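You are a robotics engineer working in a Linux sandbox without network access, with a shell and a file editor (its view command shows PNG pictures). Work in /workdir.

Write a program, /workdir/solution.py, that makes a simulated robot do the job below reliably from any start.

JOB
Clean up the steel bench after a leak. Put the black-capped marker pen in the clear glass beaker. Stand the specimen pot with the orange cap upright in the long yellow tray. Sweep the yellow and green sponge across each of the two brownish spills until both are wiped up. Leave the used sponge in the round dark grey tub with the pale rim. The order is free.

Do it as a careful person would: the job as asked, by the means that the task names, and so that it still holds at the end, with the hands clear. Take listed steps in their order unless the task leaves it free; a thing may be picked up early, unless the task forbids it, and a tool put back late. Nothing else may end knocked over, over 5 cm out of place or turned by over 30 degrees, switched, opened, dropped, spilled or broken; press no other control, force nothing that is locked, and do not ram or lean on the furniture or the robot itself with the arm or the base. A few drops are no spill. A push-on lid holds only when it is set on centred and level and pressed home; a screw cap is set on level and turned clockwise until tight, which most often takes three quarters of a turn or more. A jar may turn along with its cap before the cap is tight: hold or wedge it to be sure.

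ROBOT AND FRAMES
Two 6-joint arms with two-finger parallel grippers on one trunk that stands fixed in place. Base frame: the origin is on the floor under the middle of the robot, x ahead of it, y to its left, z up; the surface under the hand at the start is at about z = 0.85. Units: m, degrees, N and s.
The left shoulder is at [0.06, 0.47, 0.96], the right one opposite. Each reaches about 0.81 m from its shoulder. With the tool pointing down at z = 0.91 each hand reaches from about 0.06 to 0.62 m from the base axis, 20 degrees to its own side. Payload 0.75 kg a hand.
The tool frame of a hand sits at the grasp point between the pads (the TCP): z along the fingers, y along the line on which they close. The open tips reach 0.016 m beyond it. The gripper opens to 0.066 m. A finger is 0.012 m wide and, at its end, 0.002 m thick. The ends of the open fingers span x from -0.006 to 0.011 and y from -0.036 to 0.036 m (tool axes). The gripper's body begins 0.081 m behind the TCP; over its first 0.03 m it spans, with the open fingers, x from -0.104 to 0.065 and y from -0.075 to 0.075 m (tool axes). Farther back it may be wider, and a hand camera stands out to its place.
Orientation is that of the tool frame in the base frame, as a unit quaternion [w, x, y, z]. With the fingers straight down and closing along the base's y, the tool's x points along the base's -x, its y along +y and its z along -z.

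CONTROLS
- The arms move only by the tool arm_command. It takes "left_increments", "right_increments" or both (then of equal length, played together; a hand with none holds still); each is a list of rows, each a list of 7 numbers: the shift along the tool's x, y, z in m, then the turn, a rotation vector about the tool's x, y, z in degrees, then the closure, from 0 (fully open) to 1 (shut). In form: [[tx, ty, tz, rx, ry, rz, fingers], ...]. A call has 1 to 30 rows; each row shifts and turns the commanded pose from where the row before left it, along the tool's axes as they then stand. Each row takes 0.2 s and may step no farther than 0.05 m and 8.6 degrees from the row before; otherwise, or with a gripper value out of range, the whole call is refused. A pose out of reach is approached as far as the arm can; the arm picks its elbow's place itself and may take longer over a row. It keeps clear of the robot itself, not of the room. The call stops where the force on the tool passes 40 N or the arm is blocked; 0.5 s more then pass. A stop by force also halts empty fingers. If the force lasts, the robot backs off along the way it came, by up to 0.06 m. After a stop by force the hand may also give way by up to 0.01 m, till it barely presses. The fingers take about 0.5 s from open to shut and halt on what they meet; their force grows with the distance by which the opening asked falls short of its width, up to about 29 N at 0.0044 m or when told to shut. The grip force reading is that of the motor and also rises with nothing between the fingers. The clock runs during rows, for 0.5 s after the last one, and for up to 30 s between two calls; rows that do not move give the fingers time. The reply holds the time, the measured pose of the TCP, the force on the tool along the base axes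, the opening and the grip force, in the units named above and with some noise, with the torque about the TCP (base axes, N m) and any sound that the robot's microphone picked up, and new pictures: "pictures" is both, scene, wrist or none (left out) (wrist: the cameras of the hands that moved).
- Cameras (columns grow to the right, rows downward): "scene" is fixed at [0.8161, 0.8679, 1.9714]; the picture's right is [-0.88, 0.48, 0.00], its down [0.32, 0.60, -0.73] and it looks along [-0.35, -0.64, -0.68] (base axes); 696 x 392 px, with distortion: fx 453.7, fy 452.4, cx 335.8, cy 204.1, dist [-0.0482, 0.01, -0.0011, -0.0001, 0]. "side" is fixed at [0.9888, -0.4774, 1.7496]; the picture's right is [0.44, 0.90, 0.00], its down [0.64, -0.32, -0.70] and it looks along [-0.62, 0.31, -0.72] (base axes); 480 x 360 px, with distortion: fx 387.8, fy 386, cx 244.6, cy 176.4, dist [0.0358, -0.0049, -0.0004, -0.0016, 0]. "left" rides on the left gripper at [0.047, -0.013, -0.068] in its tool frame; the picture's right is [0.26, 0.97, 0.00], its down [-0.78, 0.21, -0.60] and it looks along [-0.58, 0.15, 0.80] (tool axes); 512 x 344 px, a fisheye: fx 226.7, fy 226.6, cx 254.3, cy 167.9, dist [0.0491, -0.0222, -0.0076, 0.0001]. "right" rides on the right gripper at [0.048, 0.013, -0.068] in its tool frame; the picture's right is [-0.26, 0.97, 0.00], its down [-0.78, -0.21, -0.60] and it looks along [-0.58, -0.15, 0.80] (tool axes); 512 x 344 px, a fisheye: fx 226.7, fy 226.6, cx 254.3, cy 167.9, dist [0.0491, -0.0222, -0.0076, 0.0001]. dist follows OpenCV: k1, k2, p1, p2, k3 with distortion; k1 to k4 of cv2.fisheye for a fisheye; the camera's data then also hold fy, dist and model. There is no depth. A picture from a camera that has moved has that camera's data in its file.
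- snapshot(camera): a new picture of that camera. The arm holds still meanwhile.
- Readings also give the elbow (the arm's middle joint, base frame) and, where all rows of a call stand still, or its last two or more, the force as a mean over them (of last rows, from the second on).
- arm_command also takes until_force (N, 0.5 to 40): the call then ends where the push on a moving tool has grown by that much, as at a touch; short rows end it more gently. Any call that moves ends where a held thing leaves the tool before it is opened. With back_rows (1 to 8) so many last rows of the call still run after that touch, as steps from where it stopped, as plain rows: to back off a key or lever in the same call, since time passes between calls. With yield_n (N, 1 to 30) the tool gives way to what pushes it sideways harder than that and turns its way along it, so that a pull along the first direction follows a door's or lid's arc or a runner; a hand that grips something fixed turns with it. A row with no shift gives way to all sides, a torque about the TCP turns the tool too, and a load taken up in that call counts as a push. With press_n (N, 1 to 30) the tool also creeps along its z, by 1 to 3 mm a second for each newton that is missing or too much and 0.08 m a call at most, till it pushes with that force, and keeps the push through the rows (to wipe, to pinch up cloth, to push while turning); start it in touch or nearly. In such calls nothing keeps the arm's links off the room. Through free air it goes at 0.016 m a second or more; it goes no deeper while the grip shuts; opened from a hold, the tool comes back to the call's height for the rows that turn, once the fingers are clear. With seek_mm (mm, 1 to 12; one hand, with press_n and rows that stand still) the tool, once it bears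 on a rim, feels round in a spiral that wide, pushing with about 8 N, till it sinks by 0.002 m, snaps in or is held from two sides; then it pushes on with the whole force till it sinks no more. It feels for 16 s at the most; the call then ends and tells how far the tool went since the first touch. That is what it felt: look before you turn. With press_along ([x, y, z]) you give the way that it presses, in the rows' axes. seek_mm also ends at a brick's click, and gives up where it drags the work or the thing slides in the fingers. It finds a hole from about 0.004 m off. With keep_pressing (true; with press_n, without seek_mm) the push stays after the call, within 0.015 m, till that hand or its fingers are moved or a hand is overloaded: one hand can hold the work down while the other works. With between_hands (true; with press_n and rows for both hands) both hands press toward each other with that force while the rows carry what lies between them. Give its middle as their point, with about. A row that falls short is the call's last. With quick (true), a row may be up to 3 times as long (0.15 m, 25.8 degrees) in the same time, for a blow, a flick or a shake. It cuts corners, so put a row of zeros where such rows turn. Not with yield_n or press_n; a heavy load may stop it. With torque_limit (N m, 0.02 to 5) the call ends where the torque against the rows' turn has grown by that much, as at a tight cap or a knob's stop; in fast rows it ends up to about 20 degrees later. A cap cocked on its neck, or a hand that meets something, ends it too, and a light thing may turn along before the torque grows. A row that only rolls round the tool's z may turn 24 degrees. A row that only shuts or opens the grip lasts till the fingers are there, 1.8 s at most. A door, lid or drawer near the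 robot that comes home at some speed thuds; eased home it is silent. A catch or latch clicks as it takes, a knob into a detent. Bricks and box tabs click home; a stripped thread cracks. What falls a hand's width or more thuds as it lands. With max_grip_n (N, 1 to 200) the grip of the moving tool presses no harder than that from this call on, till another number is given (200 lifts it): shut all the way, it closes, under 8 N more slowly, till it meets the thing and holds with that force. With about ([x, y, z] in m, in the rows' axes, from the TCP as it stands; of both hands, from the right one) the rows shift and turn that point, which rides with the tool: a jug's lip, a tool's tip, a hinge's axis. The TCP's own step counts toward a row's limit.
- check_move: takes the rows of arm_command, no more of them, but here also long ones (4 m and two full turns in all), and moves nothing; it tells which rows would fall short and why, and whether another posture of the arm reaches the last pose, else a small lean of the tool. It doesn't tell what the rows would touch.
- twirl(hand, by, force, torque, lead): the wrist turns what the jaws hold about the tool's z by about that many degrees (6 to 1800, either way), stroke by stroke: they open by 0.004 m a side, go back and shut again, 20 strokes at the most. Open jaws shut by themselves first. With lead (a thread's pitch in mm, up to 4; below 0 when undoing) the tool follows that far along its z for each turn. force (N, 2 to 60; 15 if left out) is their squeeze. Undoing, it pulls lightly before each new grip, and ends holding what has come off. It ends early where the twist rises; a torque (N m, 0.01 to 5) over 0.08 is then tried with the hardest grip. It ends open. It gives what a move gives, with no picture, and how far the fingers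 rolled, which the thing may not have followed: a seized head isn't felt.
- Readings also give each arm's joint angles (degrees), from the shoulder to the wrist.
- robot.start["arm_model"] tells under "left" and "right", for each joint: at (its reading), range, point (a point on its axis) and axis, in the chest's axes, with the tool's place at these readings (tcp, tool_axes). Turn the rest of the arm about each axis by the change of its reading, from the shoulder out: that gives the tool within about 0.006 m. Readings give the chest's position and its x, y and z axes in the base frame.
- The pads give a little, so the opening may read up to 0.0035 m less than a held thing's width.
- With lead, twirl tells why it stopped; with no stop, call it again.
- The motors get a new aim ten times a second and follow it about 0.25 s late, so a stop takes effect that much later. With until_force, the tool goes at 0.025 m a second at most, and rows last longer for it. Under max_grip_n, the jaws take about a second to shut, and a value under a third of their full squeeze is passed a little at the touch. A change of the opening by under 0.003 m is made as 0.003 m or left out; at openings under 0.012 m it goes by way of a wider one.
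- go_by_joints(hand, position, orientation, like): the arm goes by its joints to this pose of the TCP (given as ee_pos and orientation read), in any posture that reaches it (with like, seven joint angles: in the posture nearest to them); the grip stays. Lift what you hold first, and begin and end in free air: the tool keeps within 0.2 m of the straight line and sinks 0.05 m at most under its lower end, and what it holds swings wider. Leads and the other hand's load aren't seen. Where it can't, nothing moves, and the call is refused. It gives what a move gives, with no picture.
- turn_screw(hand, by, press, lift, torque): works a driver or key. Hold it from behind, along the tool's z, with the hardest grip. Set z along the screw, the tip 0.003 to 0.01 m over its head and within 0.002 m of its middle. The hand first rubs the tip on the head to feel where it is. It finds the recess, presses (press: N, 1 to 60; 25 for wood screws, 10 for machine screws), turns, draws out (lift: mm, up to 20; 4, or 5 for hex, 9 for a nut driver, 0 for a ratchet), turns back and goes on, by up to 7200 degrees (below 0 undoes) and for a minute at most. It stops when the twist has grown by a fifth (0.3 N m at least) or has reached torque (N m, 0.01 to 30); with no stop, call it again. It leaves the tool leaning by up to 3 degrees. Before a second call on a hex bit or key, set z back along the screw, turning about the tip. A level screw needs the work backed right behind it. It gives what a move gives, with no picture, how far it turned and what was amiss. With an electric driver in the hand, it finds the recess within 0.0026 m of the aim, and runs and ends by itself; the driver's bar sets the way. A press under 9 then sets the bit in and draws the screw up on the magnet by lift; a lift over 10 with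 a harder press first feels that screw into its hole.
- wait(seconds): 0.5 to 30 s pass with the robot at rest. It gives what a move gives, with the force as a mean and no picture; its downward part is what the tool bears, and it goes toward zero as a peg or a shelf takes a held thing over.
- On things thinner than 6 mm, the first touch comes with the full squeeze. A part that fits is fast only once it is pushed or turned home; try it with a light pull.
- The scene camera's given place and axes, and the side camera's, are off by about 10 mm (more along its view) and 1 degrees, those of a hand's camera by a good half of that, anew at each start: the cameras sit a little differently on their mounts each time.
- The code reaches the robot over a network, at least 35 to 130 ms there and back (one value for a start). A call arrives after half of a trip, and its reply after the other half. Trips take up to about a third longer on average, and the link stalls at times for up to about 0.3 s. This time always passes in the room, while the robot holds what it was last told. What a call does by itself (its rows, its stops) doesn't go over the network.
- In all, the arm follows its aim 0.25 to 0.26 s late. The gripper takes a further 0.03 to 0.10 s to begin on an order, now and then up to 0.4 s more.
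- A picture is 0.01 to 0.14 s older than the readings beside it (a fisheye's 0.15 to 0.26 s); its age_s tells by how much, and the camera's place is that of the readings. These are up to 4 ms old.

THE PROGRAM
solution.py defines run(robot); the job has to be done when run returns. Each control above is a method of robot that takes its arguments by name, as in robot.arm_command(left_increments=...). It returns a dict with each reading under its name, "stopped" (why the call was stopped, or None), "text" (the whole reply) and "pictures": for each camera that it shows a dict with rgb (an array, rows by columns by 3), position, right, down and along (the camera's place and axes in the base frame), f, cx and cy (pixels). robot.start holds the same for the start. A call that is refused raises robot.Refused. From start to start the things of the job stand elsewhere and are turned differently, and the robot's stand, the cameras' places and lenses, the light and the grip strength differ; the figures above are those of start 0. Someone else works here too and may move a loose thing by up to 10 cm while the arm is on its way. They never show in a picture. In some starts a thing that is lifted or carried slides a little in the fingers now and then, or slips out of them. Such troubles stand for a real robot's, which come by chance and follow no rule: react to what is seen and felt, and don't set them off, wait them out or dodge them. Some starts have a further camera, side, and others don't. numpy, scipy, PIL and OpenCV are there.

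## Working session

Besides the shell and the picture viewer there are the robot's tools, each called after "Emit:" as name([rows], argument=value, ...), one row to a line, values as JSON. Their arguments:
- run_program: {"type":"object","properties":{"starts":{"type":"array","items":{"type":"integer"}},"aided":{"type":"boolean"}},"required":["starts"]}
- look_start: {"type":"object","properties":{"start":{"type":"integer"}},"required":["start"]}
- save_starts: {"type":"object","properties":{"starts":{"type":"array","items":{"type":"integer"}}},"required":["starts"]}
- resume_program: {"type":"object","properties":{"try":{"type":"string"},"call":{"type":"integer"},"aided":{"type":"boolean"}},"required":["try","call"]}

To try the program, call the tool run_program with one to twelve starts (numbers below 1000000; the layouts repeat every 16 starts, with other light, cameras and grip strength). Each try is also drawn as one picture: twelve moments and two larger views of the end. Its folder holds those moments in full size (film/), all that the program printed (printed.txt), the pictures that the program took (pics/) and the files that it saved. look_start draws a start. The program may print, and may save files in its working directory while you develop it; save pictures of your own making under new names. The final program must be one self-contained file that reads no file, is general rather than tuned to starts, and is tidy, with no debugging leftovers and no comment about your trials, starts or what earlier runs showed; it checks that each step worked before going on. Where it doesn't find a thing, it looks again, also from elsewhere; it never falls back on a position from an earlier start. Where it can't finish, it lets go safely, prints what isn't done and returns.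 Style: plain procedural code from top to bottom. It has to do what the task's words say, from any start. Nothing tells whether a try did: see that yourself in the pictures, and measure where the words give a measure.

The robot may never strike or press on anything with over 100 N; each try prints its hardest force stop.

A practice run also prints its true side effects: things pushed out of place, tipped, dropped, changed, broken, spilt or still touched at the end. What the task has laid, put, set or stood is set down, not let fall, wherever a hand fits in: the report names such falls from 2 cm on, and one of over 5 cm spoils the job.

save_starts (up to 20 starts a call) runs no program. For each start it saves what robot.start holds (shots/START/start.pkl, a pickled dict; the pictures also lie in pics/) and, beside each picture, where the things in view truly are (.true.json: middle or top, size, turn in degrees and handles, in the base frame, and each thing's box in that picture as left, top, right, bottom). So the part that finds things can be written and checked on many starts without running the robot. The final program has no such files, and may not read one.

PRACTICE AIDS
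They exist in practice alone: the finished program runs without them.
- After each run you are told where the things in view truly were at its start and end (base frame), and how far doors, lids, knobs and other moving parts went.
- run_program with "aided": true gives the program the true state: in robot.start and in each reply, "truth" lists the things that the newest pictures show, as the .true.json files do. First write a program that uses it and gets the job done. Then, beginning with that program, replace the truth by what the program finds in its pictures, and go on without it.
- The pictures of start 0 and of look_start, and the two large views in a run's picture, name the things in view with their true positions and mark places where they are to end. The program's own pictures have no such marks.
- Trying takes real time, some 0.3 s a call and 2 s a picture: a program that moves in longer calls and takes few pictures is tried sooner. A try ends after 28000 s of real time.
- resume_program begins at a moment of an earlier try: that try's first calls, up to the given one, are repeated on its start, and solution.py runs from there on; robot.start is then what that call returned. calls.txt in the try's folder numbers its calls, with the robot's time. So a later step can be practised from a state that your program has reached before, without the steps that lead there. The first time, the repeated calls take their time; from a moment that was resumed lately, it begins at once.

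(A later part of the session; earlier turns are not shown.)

```bash
cd /workdir && cat src/40_plan* src/50_camera*
```

```text
# ---------------------------------------------------------------- planning round the things on the bench

def grid(xs, ys, zs):
    return np.array([[x, y, z] for x in xs for y in ys for z in zs], float)


def finger_points(width, side):
    """Corners of one finger in tool axes: a wedge that thickens and widens toward the hand."""
    sections = ((TIP, -0.0023, 0.0075, 0.001, 0.003), (-0.004, -0.0093, 0.0117, 0.003, 0.011),
                (-0.026, -0.017, 0.0165, 0.005, 0.02), (-0.04, -0.022, 0.024, 0.006, 0.026),
                (-0.065, -0.031, 0.024, 0.008, 0.034))
    points = np.vstack([grid([x0, x1], [inner, outer], [z]) for z, x0, x1, inner, outer in sections])
    points[:, 1] = side * (points[:, 1] + width / 2)
    return points


BODY_POINTS = np.vstack([
    grid([-0.028, 0.0, 0.028], np.linspace(-0.075, 0.075, 7), [-0.081, -0.111]),    # rail
    grid([-0.104, -0.08, -0.055], [-0.023, 0.0, 0.023], [-0.081, -0.125]),          # bracket
    grid([0.035, 0.063], [-0.026, 0.0, 0.026], [-0.064, -0.1]),                     # camera
    grid([-0.035, 0.035], [-0.035, 0.0, 0.035], [-0.14, -0.17, -0.2, -0.23])])      # wrist


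def block(centre, top, radius=0.0, half=(0.0, 0.0), yaw=0.0):
    """An upright obstacle whose footprint is a rectangle grown by a radius."""
    return {'centre': np.array(centre[:2], float), 'top': top, 'radius': radius, 'half': np.array(half), 'yaw': yaw}


def footprint_gap(points, obstacle):
    d = np.abs((points[..., :2] - obstacle['centre']) @ turn(2, obstacle['yaw'])[:2, :2]) - obstacle['half']
    return np.linalg.norm(np.maximum(d, 0), axis=-1) + np.minimum(d.max(-1), 0) - obstacle['radius']


def clearance(hand, poses, obstacles, width=OPEN, load=None):
    """Least distance of the hand, its forearm and its load from the obstacles; negative if a pose is out of reach."""
    carried = [] if load is None else [load]
    shape = np.vstack([finger_points(width, -1), finger_points(width, 1), BODY_POINTS, *carried])
    points, low, before = [], [], None
    for place, axes in poses:
        q = arm_joints(hand, place, axes)
        if joint_room(q) < 0 or (before is not None and np.abs(q - before).max() > 40):
            return -1.0
        before = q
        _, _, elbow, wrist = arm_pose(hand, q)
        forearm = wrist + np.linspace(0, 1, 8)[:, None] * (elbow - wrist) - 0.045 * UP
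        points += [place + shape @ axes.T, forearm]
        low += [place + BODY_POINTS @ axes.T, forearm]
    points = np.vstack(points)
    least = np.vstack(low)[:, 2].min() - BENCH
    for obstacle in obstacles + [block(SHOULDER[h], 1.0, 0.075) for h in HANDS]:
        side, above = footprint_gap(points, obstacle), points[:, 2] - obstacle['top']
        least = min(least, (np.hypot(np.maximum(side, 0), np.maximum(above, 0))
                            + np.minimum(np.maximum(side, above), 0)).min())
    return least


def within_reach(hand, polar):
    """The polar pose, drawn in or pushed out until the arm holds it with ease."""
    for change in sorted(np.arange(-0.3, 0.2, 0.02), key=abs):
        trial = polar + [change, 0, 0, 0, 0]
        if trial[0] > 0.15 and joint_room(arm_joints(hand, *from_polar(hand, trial))) > 5:
            return trial
    return polar


def route(hand, start, goal, blocks, width=OPEN, load=None):
    """The lowest way between two poses that keeps well clear, else the clearest one, and its clearance."""
    a, b = to_polar(hand, start), to_polar(hand, goal)
    blocks = blocks + [block([0, 0], BENCH - 0.01, 2.0)]
    wanted = max(min([0.035] + [clearance(hand, [p], blocks, width, load) - 0.002 for p in (start, goal)]), 0.01)
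    options = [[a, b]]
    for height in (0.94, 0.98, 1.02, 1.06, 1.1, 1.14):
        over = [within_reach(hand, np.array([p[0], p[1], max(p[2], height), p[3], p[4]])) for p in (a, b)]
        options.append([a, *over, b])
        for distance in (0.42, 0.32):
            inner = [within_reach(hand, np.array([distance, *p[1:]])) for p in over]
            upright = [within_reach(hand, np.array([distance, *p[1:4], 0.0])) for p in over]
            options += [[a, over[0], *inner, over[1], b], [a, over[0], *upright, over[1], b]]
    best = [], -1.0
    for corners in options:
        poses = swing(hand, corners)
        room = clearance(hand, poses[1:] or poses, blocks, width, load)
        if room >= wanted:
            return poses, room
        if room > best[1]:
            best = poses, room
    return best


def strain(hand, poses, blocks, width=OPEN, load=None):
    """What it costs to work at these poses: for little room, a joint near its end and a nearly straight arm."""
    joints = np.array([arm_joints(hand, *pose) for pose in poses])
    spare = joint_room(joints)
    room = clearance(hand, poses, blocks, width, load) if spare > 2 else -1.0
    if room < 0.004:
        return np.inf
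    lacks = (0.036 - room) / 0.01, (14 - spare) / 7, (62 - joints[:, 2].min()) / 10
    return sum(max(lack, 0) ** 2 for lack in lacks)
# ---------------------------------------------------------------- cameras

def unit(v):
    return v / np.linalg.norm(v, axis=-1, keepdims=True)


def project(pic, points):
    c = (points - pic['at']) @ pic['axes']
    off = np.hypot(c[..., 0], c[..., 1]) + 1e-9
    radius = np.interp(np.arctan2(off, c[..., 2]), pic['angles'], pic['radii'], right=9.0)
    return c[..., :2] * (radius / off)[..., None] * pic['focal'] + pic['middle']


def sample(image, pixels, outside=0):
    pixels = pixels.astype(np.float32)
    return cv2.remap(image, pixels[..., 0], pixels[..., 1], cv2.INTER_LINEAR, borderValue=outside)


def silhouette(points, eye):
    """The corners of a convex body's outline, in order, as seen from the eye."""
    d = unit(points - eye)
    z = unit(d.mean(0))
    x = unit(np.cross(z, [0.31, 0.83, 0.46]))
    flat = np.column_stack([d @ x, d @ np.cross(z, x)]) / np.maximum(d @ z, 0.02)[:, None]
    return points[cv2.convexHull(flat.astype(np.float32), returnPoints=False).ravel()]


def meet(body, eye, rays):
    """Which of the rays from the eye meet a convex body."""
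    corners = silhouette(body, eye) - eye
    return (rays @ np.cross(corners, np.roll(corners, -1, 0)).astype(np.float32).T > 0).all(-1)


def covered(pic, points, margin=2):
    """The pixels that a convex body covers."""
    inside = meet((points - pic['at']) @ pic['axes'], np.zeros(3), pic['rays'])
    return cv2.dilate(np.uint8(inside), np.ones((2 * margin + 1,) * 2, np.uint8)) > 0


def read_picture(raw):
    """A camera's geometry, with its picture white-balanced."""
    u, _, v = np.linalg.svd(np.column_stack([raw['right'], raw['down'], raw['along']]))
    k = raw.get('dist', np.zeros(5))
    fisheye = raw.get('model') == 'fisheye'
    angles = np.linspace(0, 1.3 if fisheye else 1.05, 500)
    t = angles if fisheye else np.tan(angles)
    radii = t * np.polyval([k[3], k[2], k[1], k[0], 1] if fisheye else [k[4], k[1], k[0], 1], t * t)
    focal, middle = np.array([raw['f'], raw.get('fy', raw['f'])]), np.array([raw['cx'], raw['cy']])
    rgb = np.asarray(raw['rgb'], np.float32)
    flat = (np.stack(np.meshgrid(np.arange(rgb.shape[1]), np.arange(rgb.shape[0])), -1) - middle) / focal
    off = np.linalg.norm(flat, axis=-1) + 1e-9
    angle = np.interp(off, radii, angles)
    rays = np.dstack([flat * (np.sin(angle) / off)[..., None], np.cos(angle)]).astype(np.float32)
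    high, low = rgb.max(-1), rgb.min(-1)
    grey = (high > 90) & (high < 240) & (low > 0.8 * high)
    if grey.sum() > 500:
        cast = np.median(rgb[grey] / rgb[grey].mean(-1, keepdims=True), 0)
        rgb = np.minimum(rgb / cast, 255 / cast.max())
    return {'at': np.array(raw['position'], float), 'axes': u @ v, 'angles': angles, 'radii': radii, 'focal': focal,
            'middle': middle, 'rays': rays, 'rgb': cv2.GaussianBlur(rgb, (0, 0), 0.7),
            'hidden': (off > 1.11) & fisheye, 'hand': None}


def foam_mask(pic, expected):
    """A squeezed sponge has no fixed shape: its pixels are the patch of its colours that fills most of its place."""
    foam = cv2.morphologyEx(np.uint8(colour_score(pic, 'foam') > 0.55), cv2.MORPH_CLOSE, np.ones((13, 13), np.uint8))
    labels = cv2.connectedComponents(foam)[1]
    counts = np.bincount(labels[expected], minlength=2)[1:]
    if counts.max() < 0.2 * expected.sum():
        return expected
    mask = np.zeros(labels.shape, np.uint8)
    cv2.fillConvexPoly(mask, cv2.convexHull(cv2.findNonZero(np.uint8(labels == counts.argmax() + 1))), 1)
    return cv2.dilate(mask, np.ones((11, 11), np.uint8)) > 0


def attach_to_hand(pic, hand):
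    """Correct a hand camera's place by its measured mount, and mask the fingers and what they hold."""
    place, axes = tcp(hand)
    shift, twist = rig[hand]['mount']
    pic.update(hand=hand, at=pic['at'] + axes @ shift, axes=axes @ twist @ axes.T @ pic['axes'])
    for side in (-1, 1):
        points = place + finger_points(opening(hand), side) @ axes.T
        pic['hidden'] = pic['hidden'] | covered(pic, points[:12]) | covered(pic, points[8:], 4)
    pic['fingers'] = pic['hidden']
    held = rig[hand]['held']
    if held:
        load = covered(pic, place + load_points(held) @ axes.T, 3)
        pic['hidden'] = pic['hidden'] | (foam_mask(pic, load) if held['name'] == 'sponge' else load)
    rig[hand]['view'] = dict(pic, at=(pic['at'] - place) @ axes, axes=axes.T @ pic['axes'])
    return pic


def share_in_view(hand, pose, points):
    """The share of the points that the hand's camera would see from a pose, past its fingers and its load."""
    view = rig[hand]['view']
    return (sample(np.float32(view['hidden']), project(view, (points - pose[0]) @ pose[1])[None], 1) == 0).mean()


def snapshot(camera):
    rig['reply'] = rig['robot'].wait(seconds=0.5)
    return read_picture(rig['robot'].snapshot(camera=camera)['pictures'][camera])


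def look(camera):
    pic = snapshot(camera)
    return attach_to_hand(pic, camera) if camera in HANDS else pic


# ---------------------------------------------------------------- fitting outlines

def outline_of(body, beside=None):
    """A function that gives points and tangents along a convex body's outline from an eye, where no other overlaps."""
    def outline(eye):
        corners = silhouette(body, eye)
        sides = np.roll(corners, -1, 0) - corners
        rays = unit(corners - eye)
        ends = np.r_[0, np.cumsum(np.linalg.norm(np.roll(rays, -1, 0) - rays, axis=1) + 1e-9)]
        at = np.interp((np.arange(80) + 0.5) / 80 * ends[-1], ends, np.arange(len(ends)))
        i = at.astype(int)
        points = corners[i] + (at - i)[:, None] * sides[i]
        bare = slice(None) if beside is None else ~meet(beside, eye, points - eye)
        return points[bare], unit(sides[i])[bare]
    return outline


def fit_outline(pic, score, outline, centre, axes, spread, reaches=(12, 7, 4, 2), contrast=0.25, line=False):
    """Move a body until its outline lies where the score drops (or, with line, peaks).

    The spread tells how far it is expected to shift (m) and to turn (degrees) about each base axis. Returns its
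    pose, the share of the outline that is in view, and the share of that which the picture bears out.
    """
    hidden = pic['hidden'].astype(np.float32)
    spread = np.r_[spread[:3], np.radians(spread[3:])]
    change = np.zeros(6)

    def placed(x, points):
        return centre + x[:3] + points @ (Rotation.from_rotvec(x[3:]).as_matrix() @ axes).T

    for span in reaches:
        now = Rotation.from_rotvec(change[3:]).as_matrix() @ axes
        points, tangents = outline((pic['at'] - centre - change[:3]) @ now)
        pixels = project(pic, placed(change, points))
        ahead = project(pic, placed(change, points + 1e-4 * tangents)) - pixels
        normals = unit(ahead[:, ::-1] * [1, -1] + 1e-12)
        steps = np.arange(-span - 2, span + 2.1, 0.5)
        track = pixels[:, None] + steps[:, None] * normals[:, None]
        profile, blocked = sample(score, track), sample(hidden, track, 1) > 0
        if line:
            edge = profile[:, 4:-4]
        else:
            edge = (profile[:, :-8] + profile[:, 2:-6] - profile[:, 6:-2] - profile[:, 8:]) / 2
        blocked = blocked[:, :-8] | blocked[:, 4:-4] | blocked[:, 8:]
        edge = np.where(blocked, 0, edge)
        best = (edge * (1 - 0.3 * (steps[4:-4] / span) ** 2)).argmax(1)
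        in_view = ~blocked[:, 2 * span]
        found = edge[np.arange(len(best)), best] > contrast
        if not line:
            colours = sample(pic['rgb'], track)
            slope = np.linalg.norm(colours[:, 2:-6] - colours[:, 6:-2], axis=-1)
            best = (slope * (np.abs(np.arange(slope.shape[1]) - best[:, None]) <= 2)).argmax(1)
        edges = pixels + steps[4:-4][best, None] * normals
        if found.sum() < 6:
            return {'centre': centre, 'axes': axes, 'in_view': in_view.mean(), 'support': 0.0}

        def misses(x):
            return ((project(pic, placed(x, points)) - edges) * normals).sum(1)

        def residuals(x):
            miss = misses(x)[found]
            soft = max(0.7, span / 3)
            return np.r_[np.sign(miss) * np.sqrt(np.log1p((miss / soft) ** 2)), x / spread]

        change = least_squares(residuals, change, x_scale=spread, method='lm', max_nfev=70).x
    good = found & in_view & (np.abs(misses(change)) < 1.5)
    return {'centre': centre + change[:3], 'axes': Rotation.from_rotvec(change[3:]).as_matrix() @ axes,
            'in_view': in_view.mean(), 'support': good.sum() / max(in_view.sum(), 1)}


def fingertip_outline(width):
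    """Points and tangents along the edges by which the hand's camera sees the two fingertips."""
    points, tangents = [], []
    for side in (-1, 1):
        corners = np.array([[0.0145, 0.0181, -0.0218], [0.0065, 0.003, TIP], [0.0065, 0.001, TIP],
                            [-0.0033, 0.001, TIP], [-0.0269, 0.0072, -0.0518]]) + [0.001, width / 2, 0]
        corners[:, 1] *= side
        for i, first, last, count in ((0, 0.0, 0.93, 16), (2, 0.15, 0.85, 8), (3, 0.05, 1.0, 20)):
            edge = corners[i + 1] - corners[i]
            points += [corners[i] + t * edge for t in np.linspace(first, last, count)]
            tangents += [unit(-side * edge)] * count
    return np.array(points), np.array(tangents)


def measure_mount(hand, pics):
    """Find from the open fingers how the hand's camera really sits. The last picture is of the present pose."""
    place, axes = tcp(hand)
    pic = dict(pics[-1], at=(pics[-1]['at'] - place) @ axes, axes=axes.T @ pics[-1]['axes'])
    brightest = np.max([p['rgb'].max(-1) for p in pics], 0)
    dark = np.clip((140 - brightest) / 60, 0, 1)
    points, tangents = fingertip_outline(opening(hand))
    fits = [fit_outline(pic, dark, lambda eye: (points - pic['at'], tangents), pic['at'] + [dx, 0, dz], np.eye(3),
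                        [0.01, 0.01, 0.015, 0.5, 0.5, 0.5], (30, 20, 12, 6, 3, 2))
            for dx in (-0.005, 0.005) for dz in (-0.008, 0.008)]
    fit = max(fits, key=lambda f: f['support'])
    if fit['support'] > 0.6:
        rig[hand]['mount'] = (pic['at'] - fit['centre']) @ fit['axes'], fit['axes'].T
    return fit['support']
```

```bash
cd /workdir && cat src/60_find*
```

```text
# ---------------------------------------------------------------- finding the things

def ring(radius, zs=(0.0,), count=40):
    a = np.linspace(0, 2 * np.pi, count, endpoint=False)
    return np.vstack([np.column_stack([radius * np.cos(a), radius * np.sin(a), np.full(count, z)]) for z in zs])


def rounded_box(length, width, zs, radius):
    corners = grid([radius - length / 2, length / 2 - radius], [radius - width / 2, width / 2 - radius], [0.0])
    return np.vstack([ring(radius, zs, 16) + corner for corner in corners])


def rod(radius, xs):
    return ring(radius, xs, 20)[:, [2, 0, 1]]


# The forms in which the things can rest on the bench, and the height of each one's origin. Its x is along its length.
HEIGHT = {'sponge': 0.882, 'sponge on edge': 0.915, 'pot': 0.9145, 'lying pot': 0.871, 'pen': 0.859, 'beaker': 0.945,
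          'tray': 0.886, 'tub': 0.99, 'rack': 0.9}
SPONGE_PAD = rounded_box(0.095, 0.065, (-0.007, 0.0), 0.007)
SPONGE = rounded_box(0.095, 0.065, (-0.032, 0.0), 0.007)
SPONGE_ON_EDGE = rounded_box(0.095, 0.032, (-0.065, 0.0), 0.004)
POT_CAP = ring(0.021, (-0.0065, 0.0065))
LYING_CAP, LYING_BODY = rod(0.021, (-0.0065, 0.0065)), rod(0.0195, (0.0065, 0.0645))
BEAKER_RIM = ring(0.0345)
TRAY = grid(np.linspace(-0.117, 0.117, 9), [-0.0275, 0.0275], [-0.036, 0.0])
TUB_MOUTH = ring(0.076)
RIMS = {'tray': TRAY[TRAY[:, 2] == 0], 'beaker': BEAKER_RIM, 'tub': TUB_MOUTH}
RACK = grid([-0.074, 0.074], [-0.037, 0.037], [-0.05, 0.0])


def ramp(value, low, high):
    return np.clip((value - low) / (high - low), 0, 1)


def colour_score(pic, colour):
    """From 0 to 1: how much each pixel looks like this colour."""
    if colour not in pic:
        hue, saturation, value = cv2.split(cv2.cvtColor(pic['rgb'], cv2.COLOR_RGB2HSV))
        red, green, blue = cv2.split(pic['rgb'])
        if colour == 'green':
            score = ramp(np.minimum(green - red, 1.5 * (green - blue)) / (green + 20), 0.04, 0.26)
        elif colour == 'orange':
            yellowest = 27 + 10 * ramp(value / value.max(), 0.8, 0.92)     # strong light turns the cap yellowish
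            score = ramp(saturation, 0.12, 0.48) * ramp(hue, 0, 7) * ramp(hue - yellowest, 7, 0) * ramp(value, 70, 130)
            bleached = ramp(np.abs(saturation - 0.35), 0.25, 0.1) * ramp(np.abs(hue - 40), 17, 12)
            score = np.maximum(score, bleached * ramp(value / value.max(), 0.95, 0.98))
        elif colour == 'yellow':
            score = ramp(saturation, 0.25, 0.7) * ramp(np.abs(hue - 46), 18, 11) * ramp(value, 25, 50)
        elif colour == 'foam':
            score = np.maximum(colour_score(pic, 'green'), ramp(saturation, 0.2, 0.5) * ramp(np.abs(hue - 55), 17, 12))
        elif colour == 'blue':
            score = ramp(saturation, 0.25, 0.6) * ramp(np.abs(hue - 217), 20, 12)
        elif colour == 'tan':
            score = ramp(saturation, 0.06, 0.3) * ramp(np.abs(hue - 36), 32, 22) * ramp(value, 80, 120)
        elif colour == 'vivid':
            score = colour_score(pic, 'orange') * ramp(saturation, 0.15, 0.7) * ramp(value, 110, 190)
            score = np.maximum(score, ramp(saturation, 0.55, 0.7) * ramp(hue, 20, 17) * ramp(value, 70, 100))
        elif colour == 'reddish':
            score = ramp(colour_score(pic, 'vivid'), 0.3, 0.5) * ramp(hue, 27, 24)
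        elif colour == 'dark':
            score = np.log(150 / (value + 15))
        else:
            around = cv2.morphologyEx(value, cv2.MORPH_CLOSE, np.ones((9, 9), np.uint8))
            score = ramp(1 - value / (around + 5), 0.04, 0.4) * ramp(value, 20, 50)
        pic[colour] = score.astype(np.float32)
    return pic[colour]


CELL = 0.002
MAP_XY = np.stack(np.meshgrid(np.arange(0.1, 0.8, CELL), np.arange(-0.85, 0.85, CELL)), -1)
OFFSETS = CELL * np.stack(np.meshgrid(np.arange(-24, 25), np.arange(-24, 25)), -1)


def top_view(pic, score, height):
    """The score laid onto the level plane at this height, and where that plane is in view."""
    pixels = project(pic, np.dstack([MAP_XY, np.full(MAP_XY.shape[:2], height)]))
    steep = pic['at'][2] - height > 0.3 * np.linalg.norm(MAP_XY - pic['at'][:2], axis=-1)
    in_view = steep & (sample(pic['hidden'].astype(np.float32), pixels, 1) == 0)
    return sample(score, pixels) * in_view, in_view


def in_work_area(points):
    """Within the arms' reach, and in front of the row of equipment in which the tube rack stands."""
    back = world['rack']['centre'][0] - 0.02 if 'rack' in world else 0.74
    nearest = np.min([np.linalg.norm(points[..., :2] - SHOULDER[h][:2], axis=-1) for h in HANDS], 0)
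    return (points[..., 0] < back) & (nearest < 0.78)


def patches(mask, smallest, largest):
    """Connected patches of a top view with an area (m2) in this range: their points, middle and long direction."""
    count, labels, stats, _ = cv2.connectedComponentsWithStats(mask.astype(np.uint8))
    found = []
    for i in sorted(range(1, count), key=lambda i: -stats[i, 4]):
        if smallest < stats[i, 4] * CELL ** 2 < largest:
            points = MAP_XY[labels == i]
            middle, size, angle = cv2.minAreaRect(points.astype(np.float32))
            found.append({'points': points, 'middle': np.array(middle), 'yaw': angle + 90 * (size[1] > size[0])})
    return found[:8]


def peaks(match, count):
    """The cells of a top view's highest peaks within the work area."""
    match, found = match * in_work_area(MAP_XY), []
    while len(found) < count and match.max() > 0.02:
        found.append(np.unravel_index(match.argmax(), match.shape))
        match[np.linalg.norm(MAP_XY - MAP_XY[found[-1]], axis=-1) < 0.025] = 0
    return found


def mean_over(view, window):
    """A top view averaged over a window, which is given on OFFSETS."""
    return cv2.filter2D(view, -1, np.float32(window) / window.sum())


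def mean_over_ring(view, inner, outer):
    radius = np.linalg.norm(OFFSETS, axis=-1)
    return mean_over(view, (radius >= inner) & (radius < outer))


def fit_resting(pic, form, score, outline, middle, yaw, **options):
    """Fit a thing that rests on the bench. Height and tilt give a little, since the camera's pose is not exact."""
    centre = np.array([middle[0], middle[1], HEIGHT[form]])
    give = 0.004 + 0.03 * np.linalg.norm((centre - pic['at'])[:2]) if pic['hand'] else 0.002
    tilt = 1.5 if pic['hand'] else 0.3
    fit = fit_outline(pic, score, outline, centre, turn(2, yaw), [0.04, 0.04, give, tilt, tilt, 25], **options)
    fit.update(form=form, yaw=bearing(fit['axes'][:, 0]))
    if abs(fit['centre'][2] - centre[2]) > 0.016 + 3 * give or fit['axes'][2, 2] < np.cos(np.radians(11)):
        fit['support'] = 0.0
    return fit


def mean_inside(pic, image, fit, points):
    """Mean of an image over points of a fitted thing, as far as they are in view."""
    pixels = project(pic, fit['centre'] + points @ fit['axes'].T)[None]
    in_view = sample(pic['hidden'].astype(np.float32), pixels, 1) == 0
    return sample(image, pixels)[in_view].mean() if in_view.any() else np.nan


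def last_place(name):
    return [(world[name]['centre'], world[name]['yaw'])] if name in world else []


def coloured_candidates(pic, name, form, colour, body, areas, fill=0.5):
    """Fits of a one-coloured body, begun at each patch of its colour and at the place where it last was."""
    score = colour_score(pic, colour)
    view = top_view(pic, score, HEIGHT[form] + body[:, 2].mean())[0]
    mask = cv2.morphologyEx(np.uint8(view > 0.55), cv2.MORPH_CLOSE, np.ones((3, 3), np.uint8))
    seeds = [(p['middle'], p['yaw']) for p in patches(mask, *areas)] + last_place(name)
    if form == 'pot':
        discs = mean_over_ring(view, 0, 0.019) - 0.7 * mean_over_ring(view, 0.027, 0.035)
        seeds += [(MAP_XY[cell], 0) for cell in peaks(discs, 3)]
    spans = (25, 14, 8, 4, 2) if pic['hand'] else (6, 4, 2)
    fits = [fit_resting(pic, form, score, outline_of(body), middle, yaw, reaches=spans) for middle, yaw in seeds]
    inner = body.mean(0) + 0.6 * (body - body.mean(0))
    return [f for f in fits if not mean_inside(pic, score, f, inner) < fill]


def lying_pot_candidates(pic):
    """A fallen pot shows as an orange band with its brown body beside it."""
    vivid, cap = colour_score(pic, 'vivid'), cv2.dilate(colour_score(pic, 'reddish'), np.ones((3, 3), np.uint8))
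    brown = np.float32(ramp(pic['rgb'][..., 2], 105, 70)) * (1 - colour_score(pic, 'yellow')) * (1 - vivid)
    band, neck = rod(0.02, [0.0])[1:10], grid([0.014, 0.02], [-0.006, 0.0, 0.006], [0.017])
    body = grid([0.02, 0.035, 0.055], [-0.012, 0.0, 0.012], [0.01])
    seeds = last_place('pot')
    for cell in peaks(mean_over_ring(top_view(pic, cap, HEIGHT['lying pot'] + 0.01)[0], 0, 0.018), 2):
        middle = np.r_[MAP_XY[cell], HEIGHT['lying pot']]
        shares = [mean_inside(pic, brown, {'centre': middle, 'axes': turn(2, yaw)}, body) for yaw in range(0, 360, 20)]
        seeds += [(middle, yaw) for yaw in 20 * np.argsort(-np.nan_to_num(shares))[:6]]
    outline, spans = outline_of(LYING_CAP, LYING_BODY), (16, 10, 6, 3, 2) if pic['hand'] else (5, 3, 2)
    fits = [fit_resting(pic, 'lying pot', vivid, outline, *seed, reaches=spans, contrast=0.2) for seed in seeds]
    return [f for f in fits if mean_inside(pic, cap, f, band) > 0.3 and mean_inside(pic, brown, f, body) > 0.12
            and not mean_inside(pic, vivid, f, neck) > 0.6]


def pot_candidates(pic):
    """The pot is known by its orange cap. If it has been handled and then missed, it may have fallen over."""
    fits = coloured_candidates(pic, 'pot', 'pot', 'orange', POT_CAP, (0.0006, 0.006))
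    if 'pot' in rig['handled'] and world.get('pot', {}).get('form') != 'pot':
        fits += lying_pot_candidates(pic)
    return fits


def sponge_candidates(pic):
    """The sponge is known by its green pad, or by its whole outline where the pad isn't on top."""
    fits = coloured_candidates(pic, 'sponge', 'sponge', 'green', SPONGE_PAD, (0.0015, 0.012), 0.3)
    if not any(f['support'] > 0.8 and f['in_view'] > 0.5 for f in fits):
        for form, body in (('sponge', SPONGE), ('sponge on edge', SPONGE_ON_EDGE)):
            fits += coloured_candidates(pic, 'sponge', form, 'foam', body, (0.002, 0.016))
    return fits


def pen_outline(eye, barrel=False):
    """Points and tangents round the pen's black plug, and round its black cap or else along its white barrel."""
    facing = unit(eye * [0, 1, 1])
    length, side = np.array([1.0, 0, 0]), np.cross([1.0, 0, 0], facing)
    flanks = [(-0.0605, 0.02, 0.008, 12, -1) if barrel else (0.02, 0.0675, 0.009, 14, 1),
              (-0.0605, -0.0675, 0.008, 2, 1)]
    rings = [(0.02, 0.009, 1, 1), (-0.0605, 0.009, 1, -1), (-0.0675, 0.008, -1 if eye[0] < -0.0675 else 1, 1),
             (0.0675, 0.008, -1 if eye[0] > 0.0675 else 1, -1)]
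    points, tangents = [], []
    for (start, end, radius, count, sense), s in product(flanks, (-1, 1)):
        points += [x * length + s * radius * side for x in np.linspace(start, end, count + 2)[1:-1]]
        tangents += [sense * s * length] * count
    for (x, radius, flip, sense), a in product(rings[:3] if barrel else rings, np.linspace(-1.1, 1.1, 7)):
        points.append(x * length + radius * (flip * np.cos(a) * facing + np.sin(a) * side))
        tangents.append(sense * (np.cos(a) * side - flip * np.sin(a) * facing))
    return np.array(points), -np.array(tangents)


def looks_like_pen(pic, fit):
    light = pic['rgb'].min(-1)
    cap, barrel = (mean_inside(pic, light, fit, grid(np.linspace(a, b, 8), [-0.005, 0.0, 0.005], [0.004]))
                   for a, b in ((0.03, 0.06), (-0.05, 0.005)))
    return barrel > 110 and cap < 0.65 * barrel


def pen_match(view, yaw):
    """At each place: how far a bar is darker than both its flanks and than a light bar in line with it."""
    bar = mean_over(view, (np.abs(OFFSETS @ turn(2, yaw)[:2, :2]) < [0.017, 0.006]).all(-1))

    def at(x, y):
        return np.roll(bar, tuple(np.int32(np.round(turn(2, yaw)[:2, :2] @ [-x, -y] / CELL))), (1, 0))

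    cap, barrel = at(0.042, 0), np.maximum(at(-0.003, 0), at(-0.04, 0))
    match = np.minimum(cap - np.maximum(at(0.042, -0.02), at(0.042, 0.02)), 0.5 * (cap - barrel))
    return match + np.minimum(np.minimum(at(-0.02, -0.02), at(-0.02, 0.02)) - barrel, 0.4)


def pen_candidates(pic):
    """The pen is a black cap in line with a white barrel. Where it lay before, barrel and plug will do."""
    dark = colour_score(pic, 'dark')
    view = top_view(pic, dark, HEIGHT['pen'])[0]
    match = np.array([pen_match(view, yaw) for yaw in range(0, 360, 10)])
    seeds = [(MAP_XY[cell], 10 * match[:, cell[0], cell[1]].argmax()) for cell in peaks(match.max(0), 20)]
    seeds = [(middle, yaw) for middle, yaw in seeds
             if looks_like_pen(pic, {'centre': np.r_[middle, HEIGHT['pen']], 'axes': turn(2, yaw)})]
    seeds = seeds[:4] + last_place('pen')
    spans = (14, 9, 6, 3, 2) if pic['hand'] else (4, 3, 2)
    fits = []
    for outline in (pen_outline, lambda eye: pen_outline(eye, barrel=True)):
        if not fits or max(f['support'] for f in fits) < 0.7:
            tried = [fit_resting(pic, 'pen', dark, outline, *seed, reaches=spans, contrast=0.18) for seed in seeds]
            fits += [f for f in tried if looks_like_pen(pic, f)]
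        seeds = last_place('pen')
    return fits


def beaker_candidates(pic):
    """Of the glass only the rim shows well: a thin dark ring with the plain bench behind it."""
    line = colour_score(pic, 'line')
    view = top_view(pic, line, HEIGHT['beaker'])[0]
    inner, rim, outer = (mean_over_ring(view, *radii) for radii in ((0.023, 0.029), (0.0325, 0.0365), (0.04, 0.046)))
    seeds = [(MAP_XY[cell], 0) for cell in peaks(2 * rim - inner - outer, 4)] + last_place('beaker')
    fits = [fit_resting(pic, 'beaker', line, outline_of(BEAKER_RIM), middle, 0, reaches=(7, 4, 2), line=True)
            for middle, _ in seeds]
    return [f for f in fits if mean_inside(pic, line, f, np.vstack([ring(0.028), ring(0.041)]))
            < 0.35 * mean_inside(pic, line, f, BEAKER_RIM)]


def tub_candidates(pic):
    """The tub is a wide dark mouth inside a pale ring."""
    dark = np.float32(ramp(pic['rgb'].max(-1), 150, 70))
    view = top_view(pic, dark, HEIGHT['tub'])[0]
    mask = cv2.morphologyEx(np.uint8(view > 0.5), cv2.MORPH_OPEN, np.ones((7, 7), np.uint8))
    seeds = [(p['middle'], 0) for p in patches(mask, 0.005, 0.025)] + last_place('tub')
    fits = [fit_resting(pic, 'tub', dark, outline_of(TUB_MOUTH), middle, 0, reaches=spans) for middle, _ in seeds
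            for spans in ([(40, 20, 10, 5, 3), (20, 10, 5, 3)] if pic['hand'] else [(8, 4, 2)])]
    return [f for f in fits
            if mean_inside(pic, dark, f, ring(0.092)) < 0.3 and mean_inside(pic, dark, f, ring(0.069)) > 0.7]


def tray_candidates(pic):
    return coloured_candidates(pic, 'tray', 'tray', 'yellow', TRAY, (0.006, 0.05), 0.2)


def rack_candidates(pic):
    return coloured_candidates(pic, 'rack', 'rack', 'blue', RACK, (0.005, 0.035))


def candidates(pic, name):
    return {'pot': pot_candidates, 'sponge': sponge_candidates, 'pen': pen_candidates, 'beaker': beaker_candidates,
            'tub': tub_candidates, 'tray': tray_candidates, 'rack': rack_candidates}[name](pic)
```

```bash
cd /workdir && cat src/70_track* src/75_spill*; cat build.sh
```

```text
# ---------------------------------------------------------------- keeping track of the things

THINGS = ('rack', 'tub', 'tray', 'beaker', 'pot', 'sponge', 'pen')
SURE = {'rack': 0.6, 'tub': 0.7, 'tray': 0.7, 'beaker': 0.78, 'pot': 0.9, 'lying pot': 0.78, 'sponge': 0.85,
        'sponge on edge': 0.85, 'pen': 0.8}
SYMMETRY = {'rack': 180, 'tray': 180, 'sponge': 180, 'sponge on edge': 180, 'pen': 360, 'lying pot': 360}


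def apart(a, b):
    return np.linalg.norm((a['centre'] - b['centre'])[:2])


def turned(a, b):
    """Degrees by which a thing is turned from one sighting to another."""
    return wrap(b['yaw'] - a['yaw'], SYMMETRY[b['form']]) if b['form'] in SYMMETRY else 0.0


def alike(a, b):
    return a['form'] == b['form'] and apart(a, b) < 0.042 and abs(turned(a, b)) < 20


def resting(form, place, yaw, doubt=0.01):
    return {'form': form, 'centre': np.r_[place[:2], HEIGHT[form]], 'yaw': yaw * (form in SYMMETRY), 'doubt': doubt}


def doubt(pic, point):
    """About how far off a picture places this point."""
    return 0.003 + (0.06 * np.sum((point - pic['at']) ** 2) / (pic['at'][2] - BENCH) if pic['hand'] else 0.022)


def sighting(pic, name):
    """The best fit that convinces on its own, or a fair one that lies where the thing was. Else None."""
    old, good = world.get(name), []
    for fit in candidates(pic, name):
        if name == 'tray' and old and fit['in_view'] < 0.6:     # with its ends hidden it can't be placed lengthways
            fit['centre'] = fit['centre'] - along(fit['yaw']) * ((fit['centre'] - old['centre']) @ along(fit['yaw']))
        fit['expected'] = old is not None and alike(old, fit)
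        margin = fit['support'] - SURE[fit['form']]
        if fit['expected']:
            enough = {'tray': 0.18, 'tub': 0.12}.get(name, 0.3)
            convincing = margin > -0.2 * min(2 * fit['in_view'], 1) and fit['in_view'] > enough
        else:
            convincing = margin > 0 and fit['in_view'] > 0.8 and not (old and apart(old, fit) > 0.14)
        if convincing and (name == 'rack' or in_work_area(fit['centre'])):
            good.append(fit)
    if not good:
        return None
    fit = max(good, key=lambda f: f['support'] * np.sqrt(f['in_view']))
    fit['yaw'] = old['yaw'] + turned(old, fit) if fit['expected'] else fit['yaw'] * (fit['form'] in SYMMETRY)
    fit['doubt'] = doubt(pic, fit['centre']) / fit['in_view']
    return fit


def agree(name, pics):
    """Place a thing where most of the pictures put it."""
    world.pop(name, None)
    fits = [fit for fit in (sighting(pic, name) for pic in pics) if fit]
    groups = [[g for g in fits if alike(f, g)] for f in fits]
    if groups:
        group = max(groups, key=lambda group: sum(f['support'] ** 4 / f['doubt'] for f in group))
        weights = [f['doubt'] ** -2 for f in group]
        centre = np.average([f['centre'] for f in group], 0, weights)
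        yaw = group[0]['yaw'] + np.average([turned(group[0], f) for f in group], 0, weights)
        world[name] = resting(group[0]['form'], centre, yaw, sum(weights) ** -0.5)


def refresh(pic, name):
    """Take a thing to be where this picture shows it. Returns the sighting."""
    fit = sighting(pic, name)
    if fit:
        world[name] = dict(world[name], lost=False, **fit)
    return fit


def update(pic, target):
    """Refresh the target, and any other thing that the picture shows better than before or in a new place."""
    for name in [n for n in THINGS if n not in (target, 'rack') and n in world and not world[n].get('away')]:
        old = world[name]
        old['doubt'] *= 1.1
        fit = sighting(pic, name) if np.linalg.norm(old['centre'] - pic['at']) < 0.42 else None
        if fit and (fit['doubt'] < old['doubt'] if fit['expected'] else apart(fit, old) > 2.5 * fit['doubt']):
            world[name] = dict(old, **resting(fit['form'], fit['centre'], fit['yaw'], fit['doubt']))
    return refresh(pic, target)


def obstacles(ignore=()):
    """What stands on the bench, as blocks."""
    sizes = {'tub': (0.99, 0.108, (0, 0)), 'tray': (0.892, 0, (0.122, 0.028)), 'beaker': (0.945, 0.038, (0, 0)),
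             'pot': (0.925, 0.021, (0, 0)), 'lying pot': (0.892, 0.021, (0.05, 0)), 'pen': (0.868, 0.009, (0.06, 0)),
             'sponge': (0.882, 0, (0.048, 0.033)), 'sponge on edge': (0.915, 0, (0.048, 0.016))}
    if 'pen' not in world or world['pen'].get('lost'):     # then it may be sticking out of the beaker
        sizes['beaker'] = (0.985, 0.065, (0, 0))
    things = [world[name] for name in sizes if name in world and name not in ignore]
    blocks = [block(thing['centre'], *sizes[thing['form']], thing['yaw']) for thing in things if not thing.get('away')]
    if 'rack' in world:
        x, y = world['rack']['centre'][:2]
        blocks += [block([x, y], 0.957, 0, (0.028, 0.065)),                  # its tubes
                   block([x + 0.46, y + 0.42], 0.9, 0, (0.5, 0.5)),          # the rack and what stands to its left
                   block([x, y - 0.4], 0.868, 0.047, (0, 0.195)),            # dishes
                   block([x + 0.44, y - 0.48], 0.885, 0, (0.5, 0.09)),       # turntable
                   block([x + 0.56, y], 1.0, 0, (0.5, 1.5)),                 # instruments behind
                   block([x + 0.48, y - 1.08], 1.2, 0, (0.5, 0.5))]          # wire loops and incubator
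    return blocks
# ---------------------------------------------------------------- finding the spills

def stains(pic, level, smallest):
    """Brownish patches on the bare bench."""
    score = colour_score(pic, 'tan').copy()
    for name, radius, top in (('pot', 0.035, 0.925), ('sponge', 0.068, 0.915), ('tub', 0.12, 0.995)):
        if name in world and not world[name].get('away'):
            score[covered(pic, np.r_[world[name]['centre'][:2], 0] + ring(radius, (BENCH - 0.02, top), 12))] = 0
    view, in_view = top_view(pic, score, BENCH)
    mask = (view > level) & in_work_area(MAP_XY + [0.04, 0])
    if 'tray' in world:
        mask &= footprint_gap(MAP_XY, block(world['tray']['centre'], 0, 0, (0.122, 0.028), world['tray']['yaw'])) > 0.05
    found = patches(cv2.morphologyEx(np.uint8(mask), cv2.MORPH_CLOSE, np.ones((5, 5), np.uint8)), smallest, 0.01)
    unseen = MAP_XY[cv2.morphologyEx(np.uint8(in_view), cv2.MORPH_GRADIENT, np.ones((3, 3), np.uint8)) > 0]
    for patch in found:
        patch['whole'] = np.linalg.norm(unseen[:, None] - patch['points'][::7], axis=-1).min(initial=1) > 0.006
        patch['doubt'] = doubt(pic, np.r_[patch['middle'], BENCH])
    return found


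def find_spills(pics):
    """The two brownish patches on which the pictures agree best: the points of each, and those left to wipe."""
    found = [patch for pic in pics for patch in stains(pic, 0.45, 0.0008)]
    spills = []
    while found and len(spills) < 2:
        groups = [[q for q in found if np.linalg.norm(q['middle'] - p['middle']) < 0.05] for p in found]
        group = max(groups, key=lambda group: sum(len(p['points']) for p in group))
        weights = [(len(p['points']) / p['doubt']) ** 2 * (1 if p['whole'] else 0.1) for p in group]
        middle = np.average([p['middle'] for p in group], 0, weights)
        best = group[np.argmax(weights)]
        points = best['points'] + middle - best['middle']
        spills.append({'points': points, 'left': points, 'passes': 0})
        found = [p for p in found if np.linalg.norm(p['middle'] - middle) > 0.07]
    return spills
#!/bin/bash
cd /workdir; python3 - "$@" <<'P'
import glob,sys
parts=[open(f).read().strip('\n') for f in sorted(glob.glob('src/*.py'))]
open('lib.py','w').write('\n\n\n'.join(parts)+'\n')
open('solution.py','w').write('\n\n\n'.join(parts+[open(f).read().strip('\n') for f in sys.argv[1:]])+'\n')
P
```

```bash
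cd /workdir && ./build.sh && wc -l solution.py && python3 - <<'P'
import ast,re
s=open('solution.py').read()
t=ast.parse(s)
names=[]
for n in t.body:
    if isinstance(n,(ast.FunctionDef,ast.ClassDef)): names.append(n.name)
    elif isinstance(n,ast.Assign):
        for x in ast.walk(n.targets[0]):
            if isinstance(x,ast.Name) and isinstance(x.ctx,ast.Store): names.append(x.id)
    elif isinstance(n,(ast.Import,ast.ImportFrom)):
        names+= [a.asname or a.name for a in n.names]
loads=[x.id for x in ast.walk(t) if isinstance(x,ast.Name) and isinstance(x.ctx,ast.Load)]
print('unused:',[n for n in names if n not in loads])
print('dups:',[n for n in set(names) if names.count(n)>1])
for f in ast.walk(t):
    if isinstance(f,ast.FunctionDef):
        st={x.id for x in ast.walk(f) if isinstance(x,ast.Name) and isinstance(x.ctx,ast.Store)}|{a.arg for a in f.args.args}
        ld={x.id for x in ast.walk(f) if isinstance(x,ast.Name) and isinstance(x.ctx,ast.Load)}
        u=st-ld-{'_'}
        if u: print(f.name,u)
print('long',max(len(l) for l in s.split('\n')))
print(re.findall(r'.*(?:open\(|truth|pickle|imwrite|print\(|\bstart \d|trial\b|debug).*',s))
P
md5sum solution.py; cp solution.py final_candidate_1.py
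```

```text
1860 solution.py
unused: ['run']
dups: []
long 120
['        trial = polar + [change, 0, 0, 0, 0]', '        if trial[0] > 0.15 and joint_room(arm_joints(hand, *from_polar(hand, trial))) > 5:', '            return trial', "            print('Trouble:', trouble)", "            print('Not done:', words)"]
6c1084084734e9fd622b68daf0e0b9e0  solution.py
```

```bash
cd /workdir && sed -i 's/\btrial\b/moved/g' src/40_plan* && ./build.sh && grep -n "moved = polar" -A3 solution.py && python3 -c "import solution" && md5sum solution.py && cp solution.py final_candidate_1.py
```

```text
297:        moved = polar + [change, 0, 0, 0, 0]
298-        if moved[0] > 0.15 and joint_room(arm_joints(hand, *from_polar(hand, moved))) > 5:
299-            return moved
300-    return polar
2d5d746c85e4e7b8999565c2d3809121  solution.py
```

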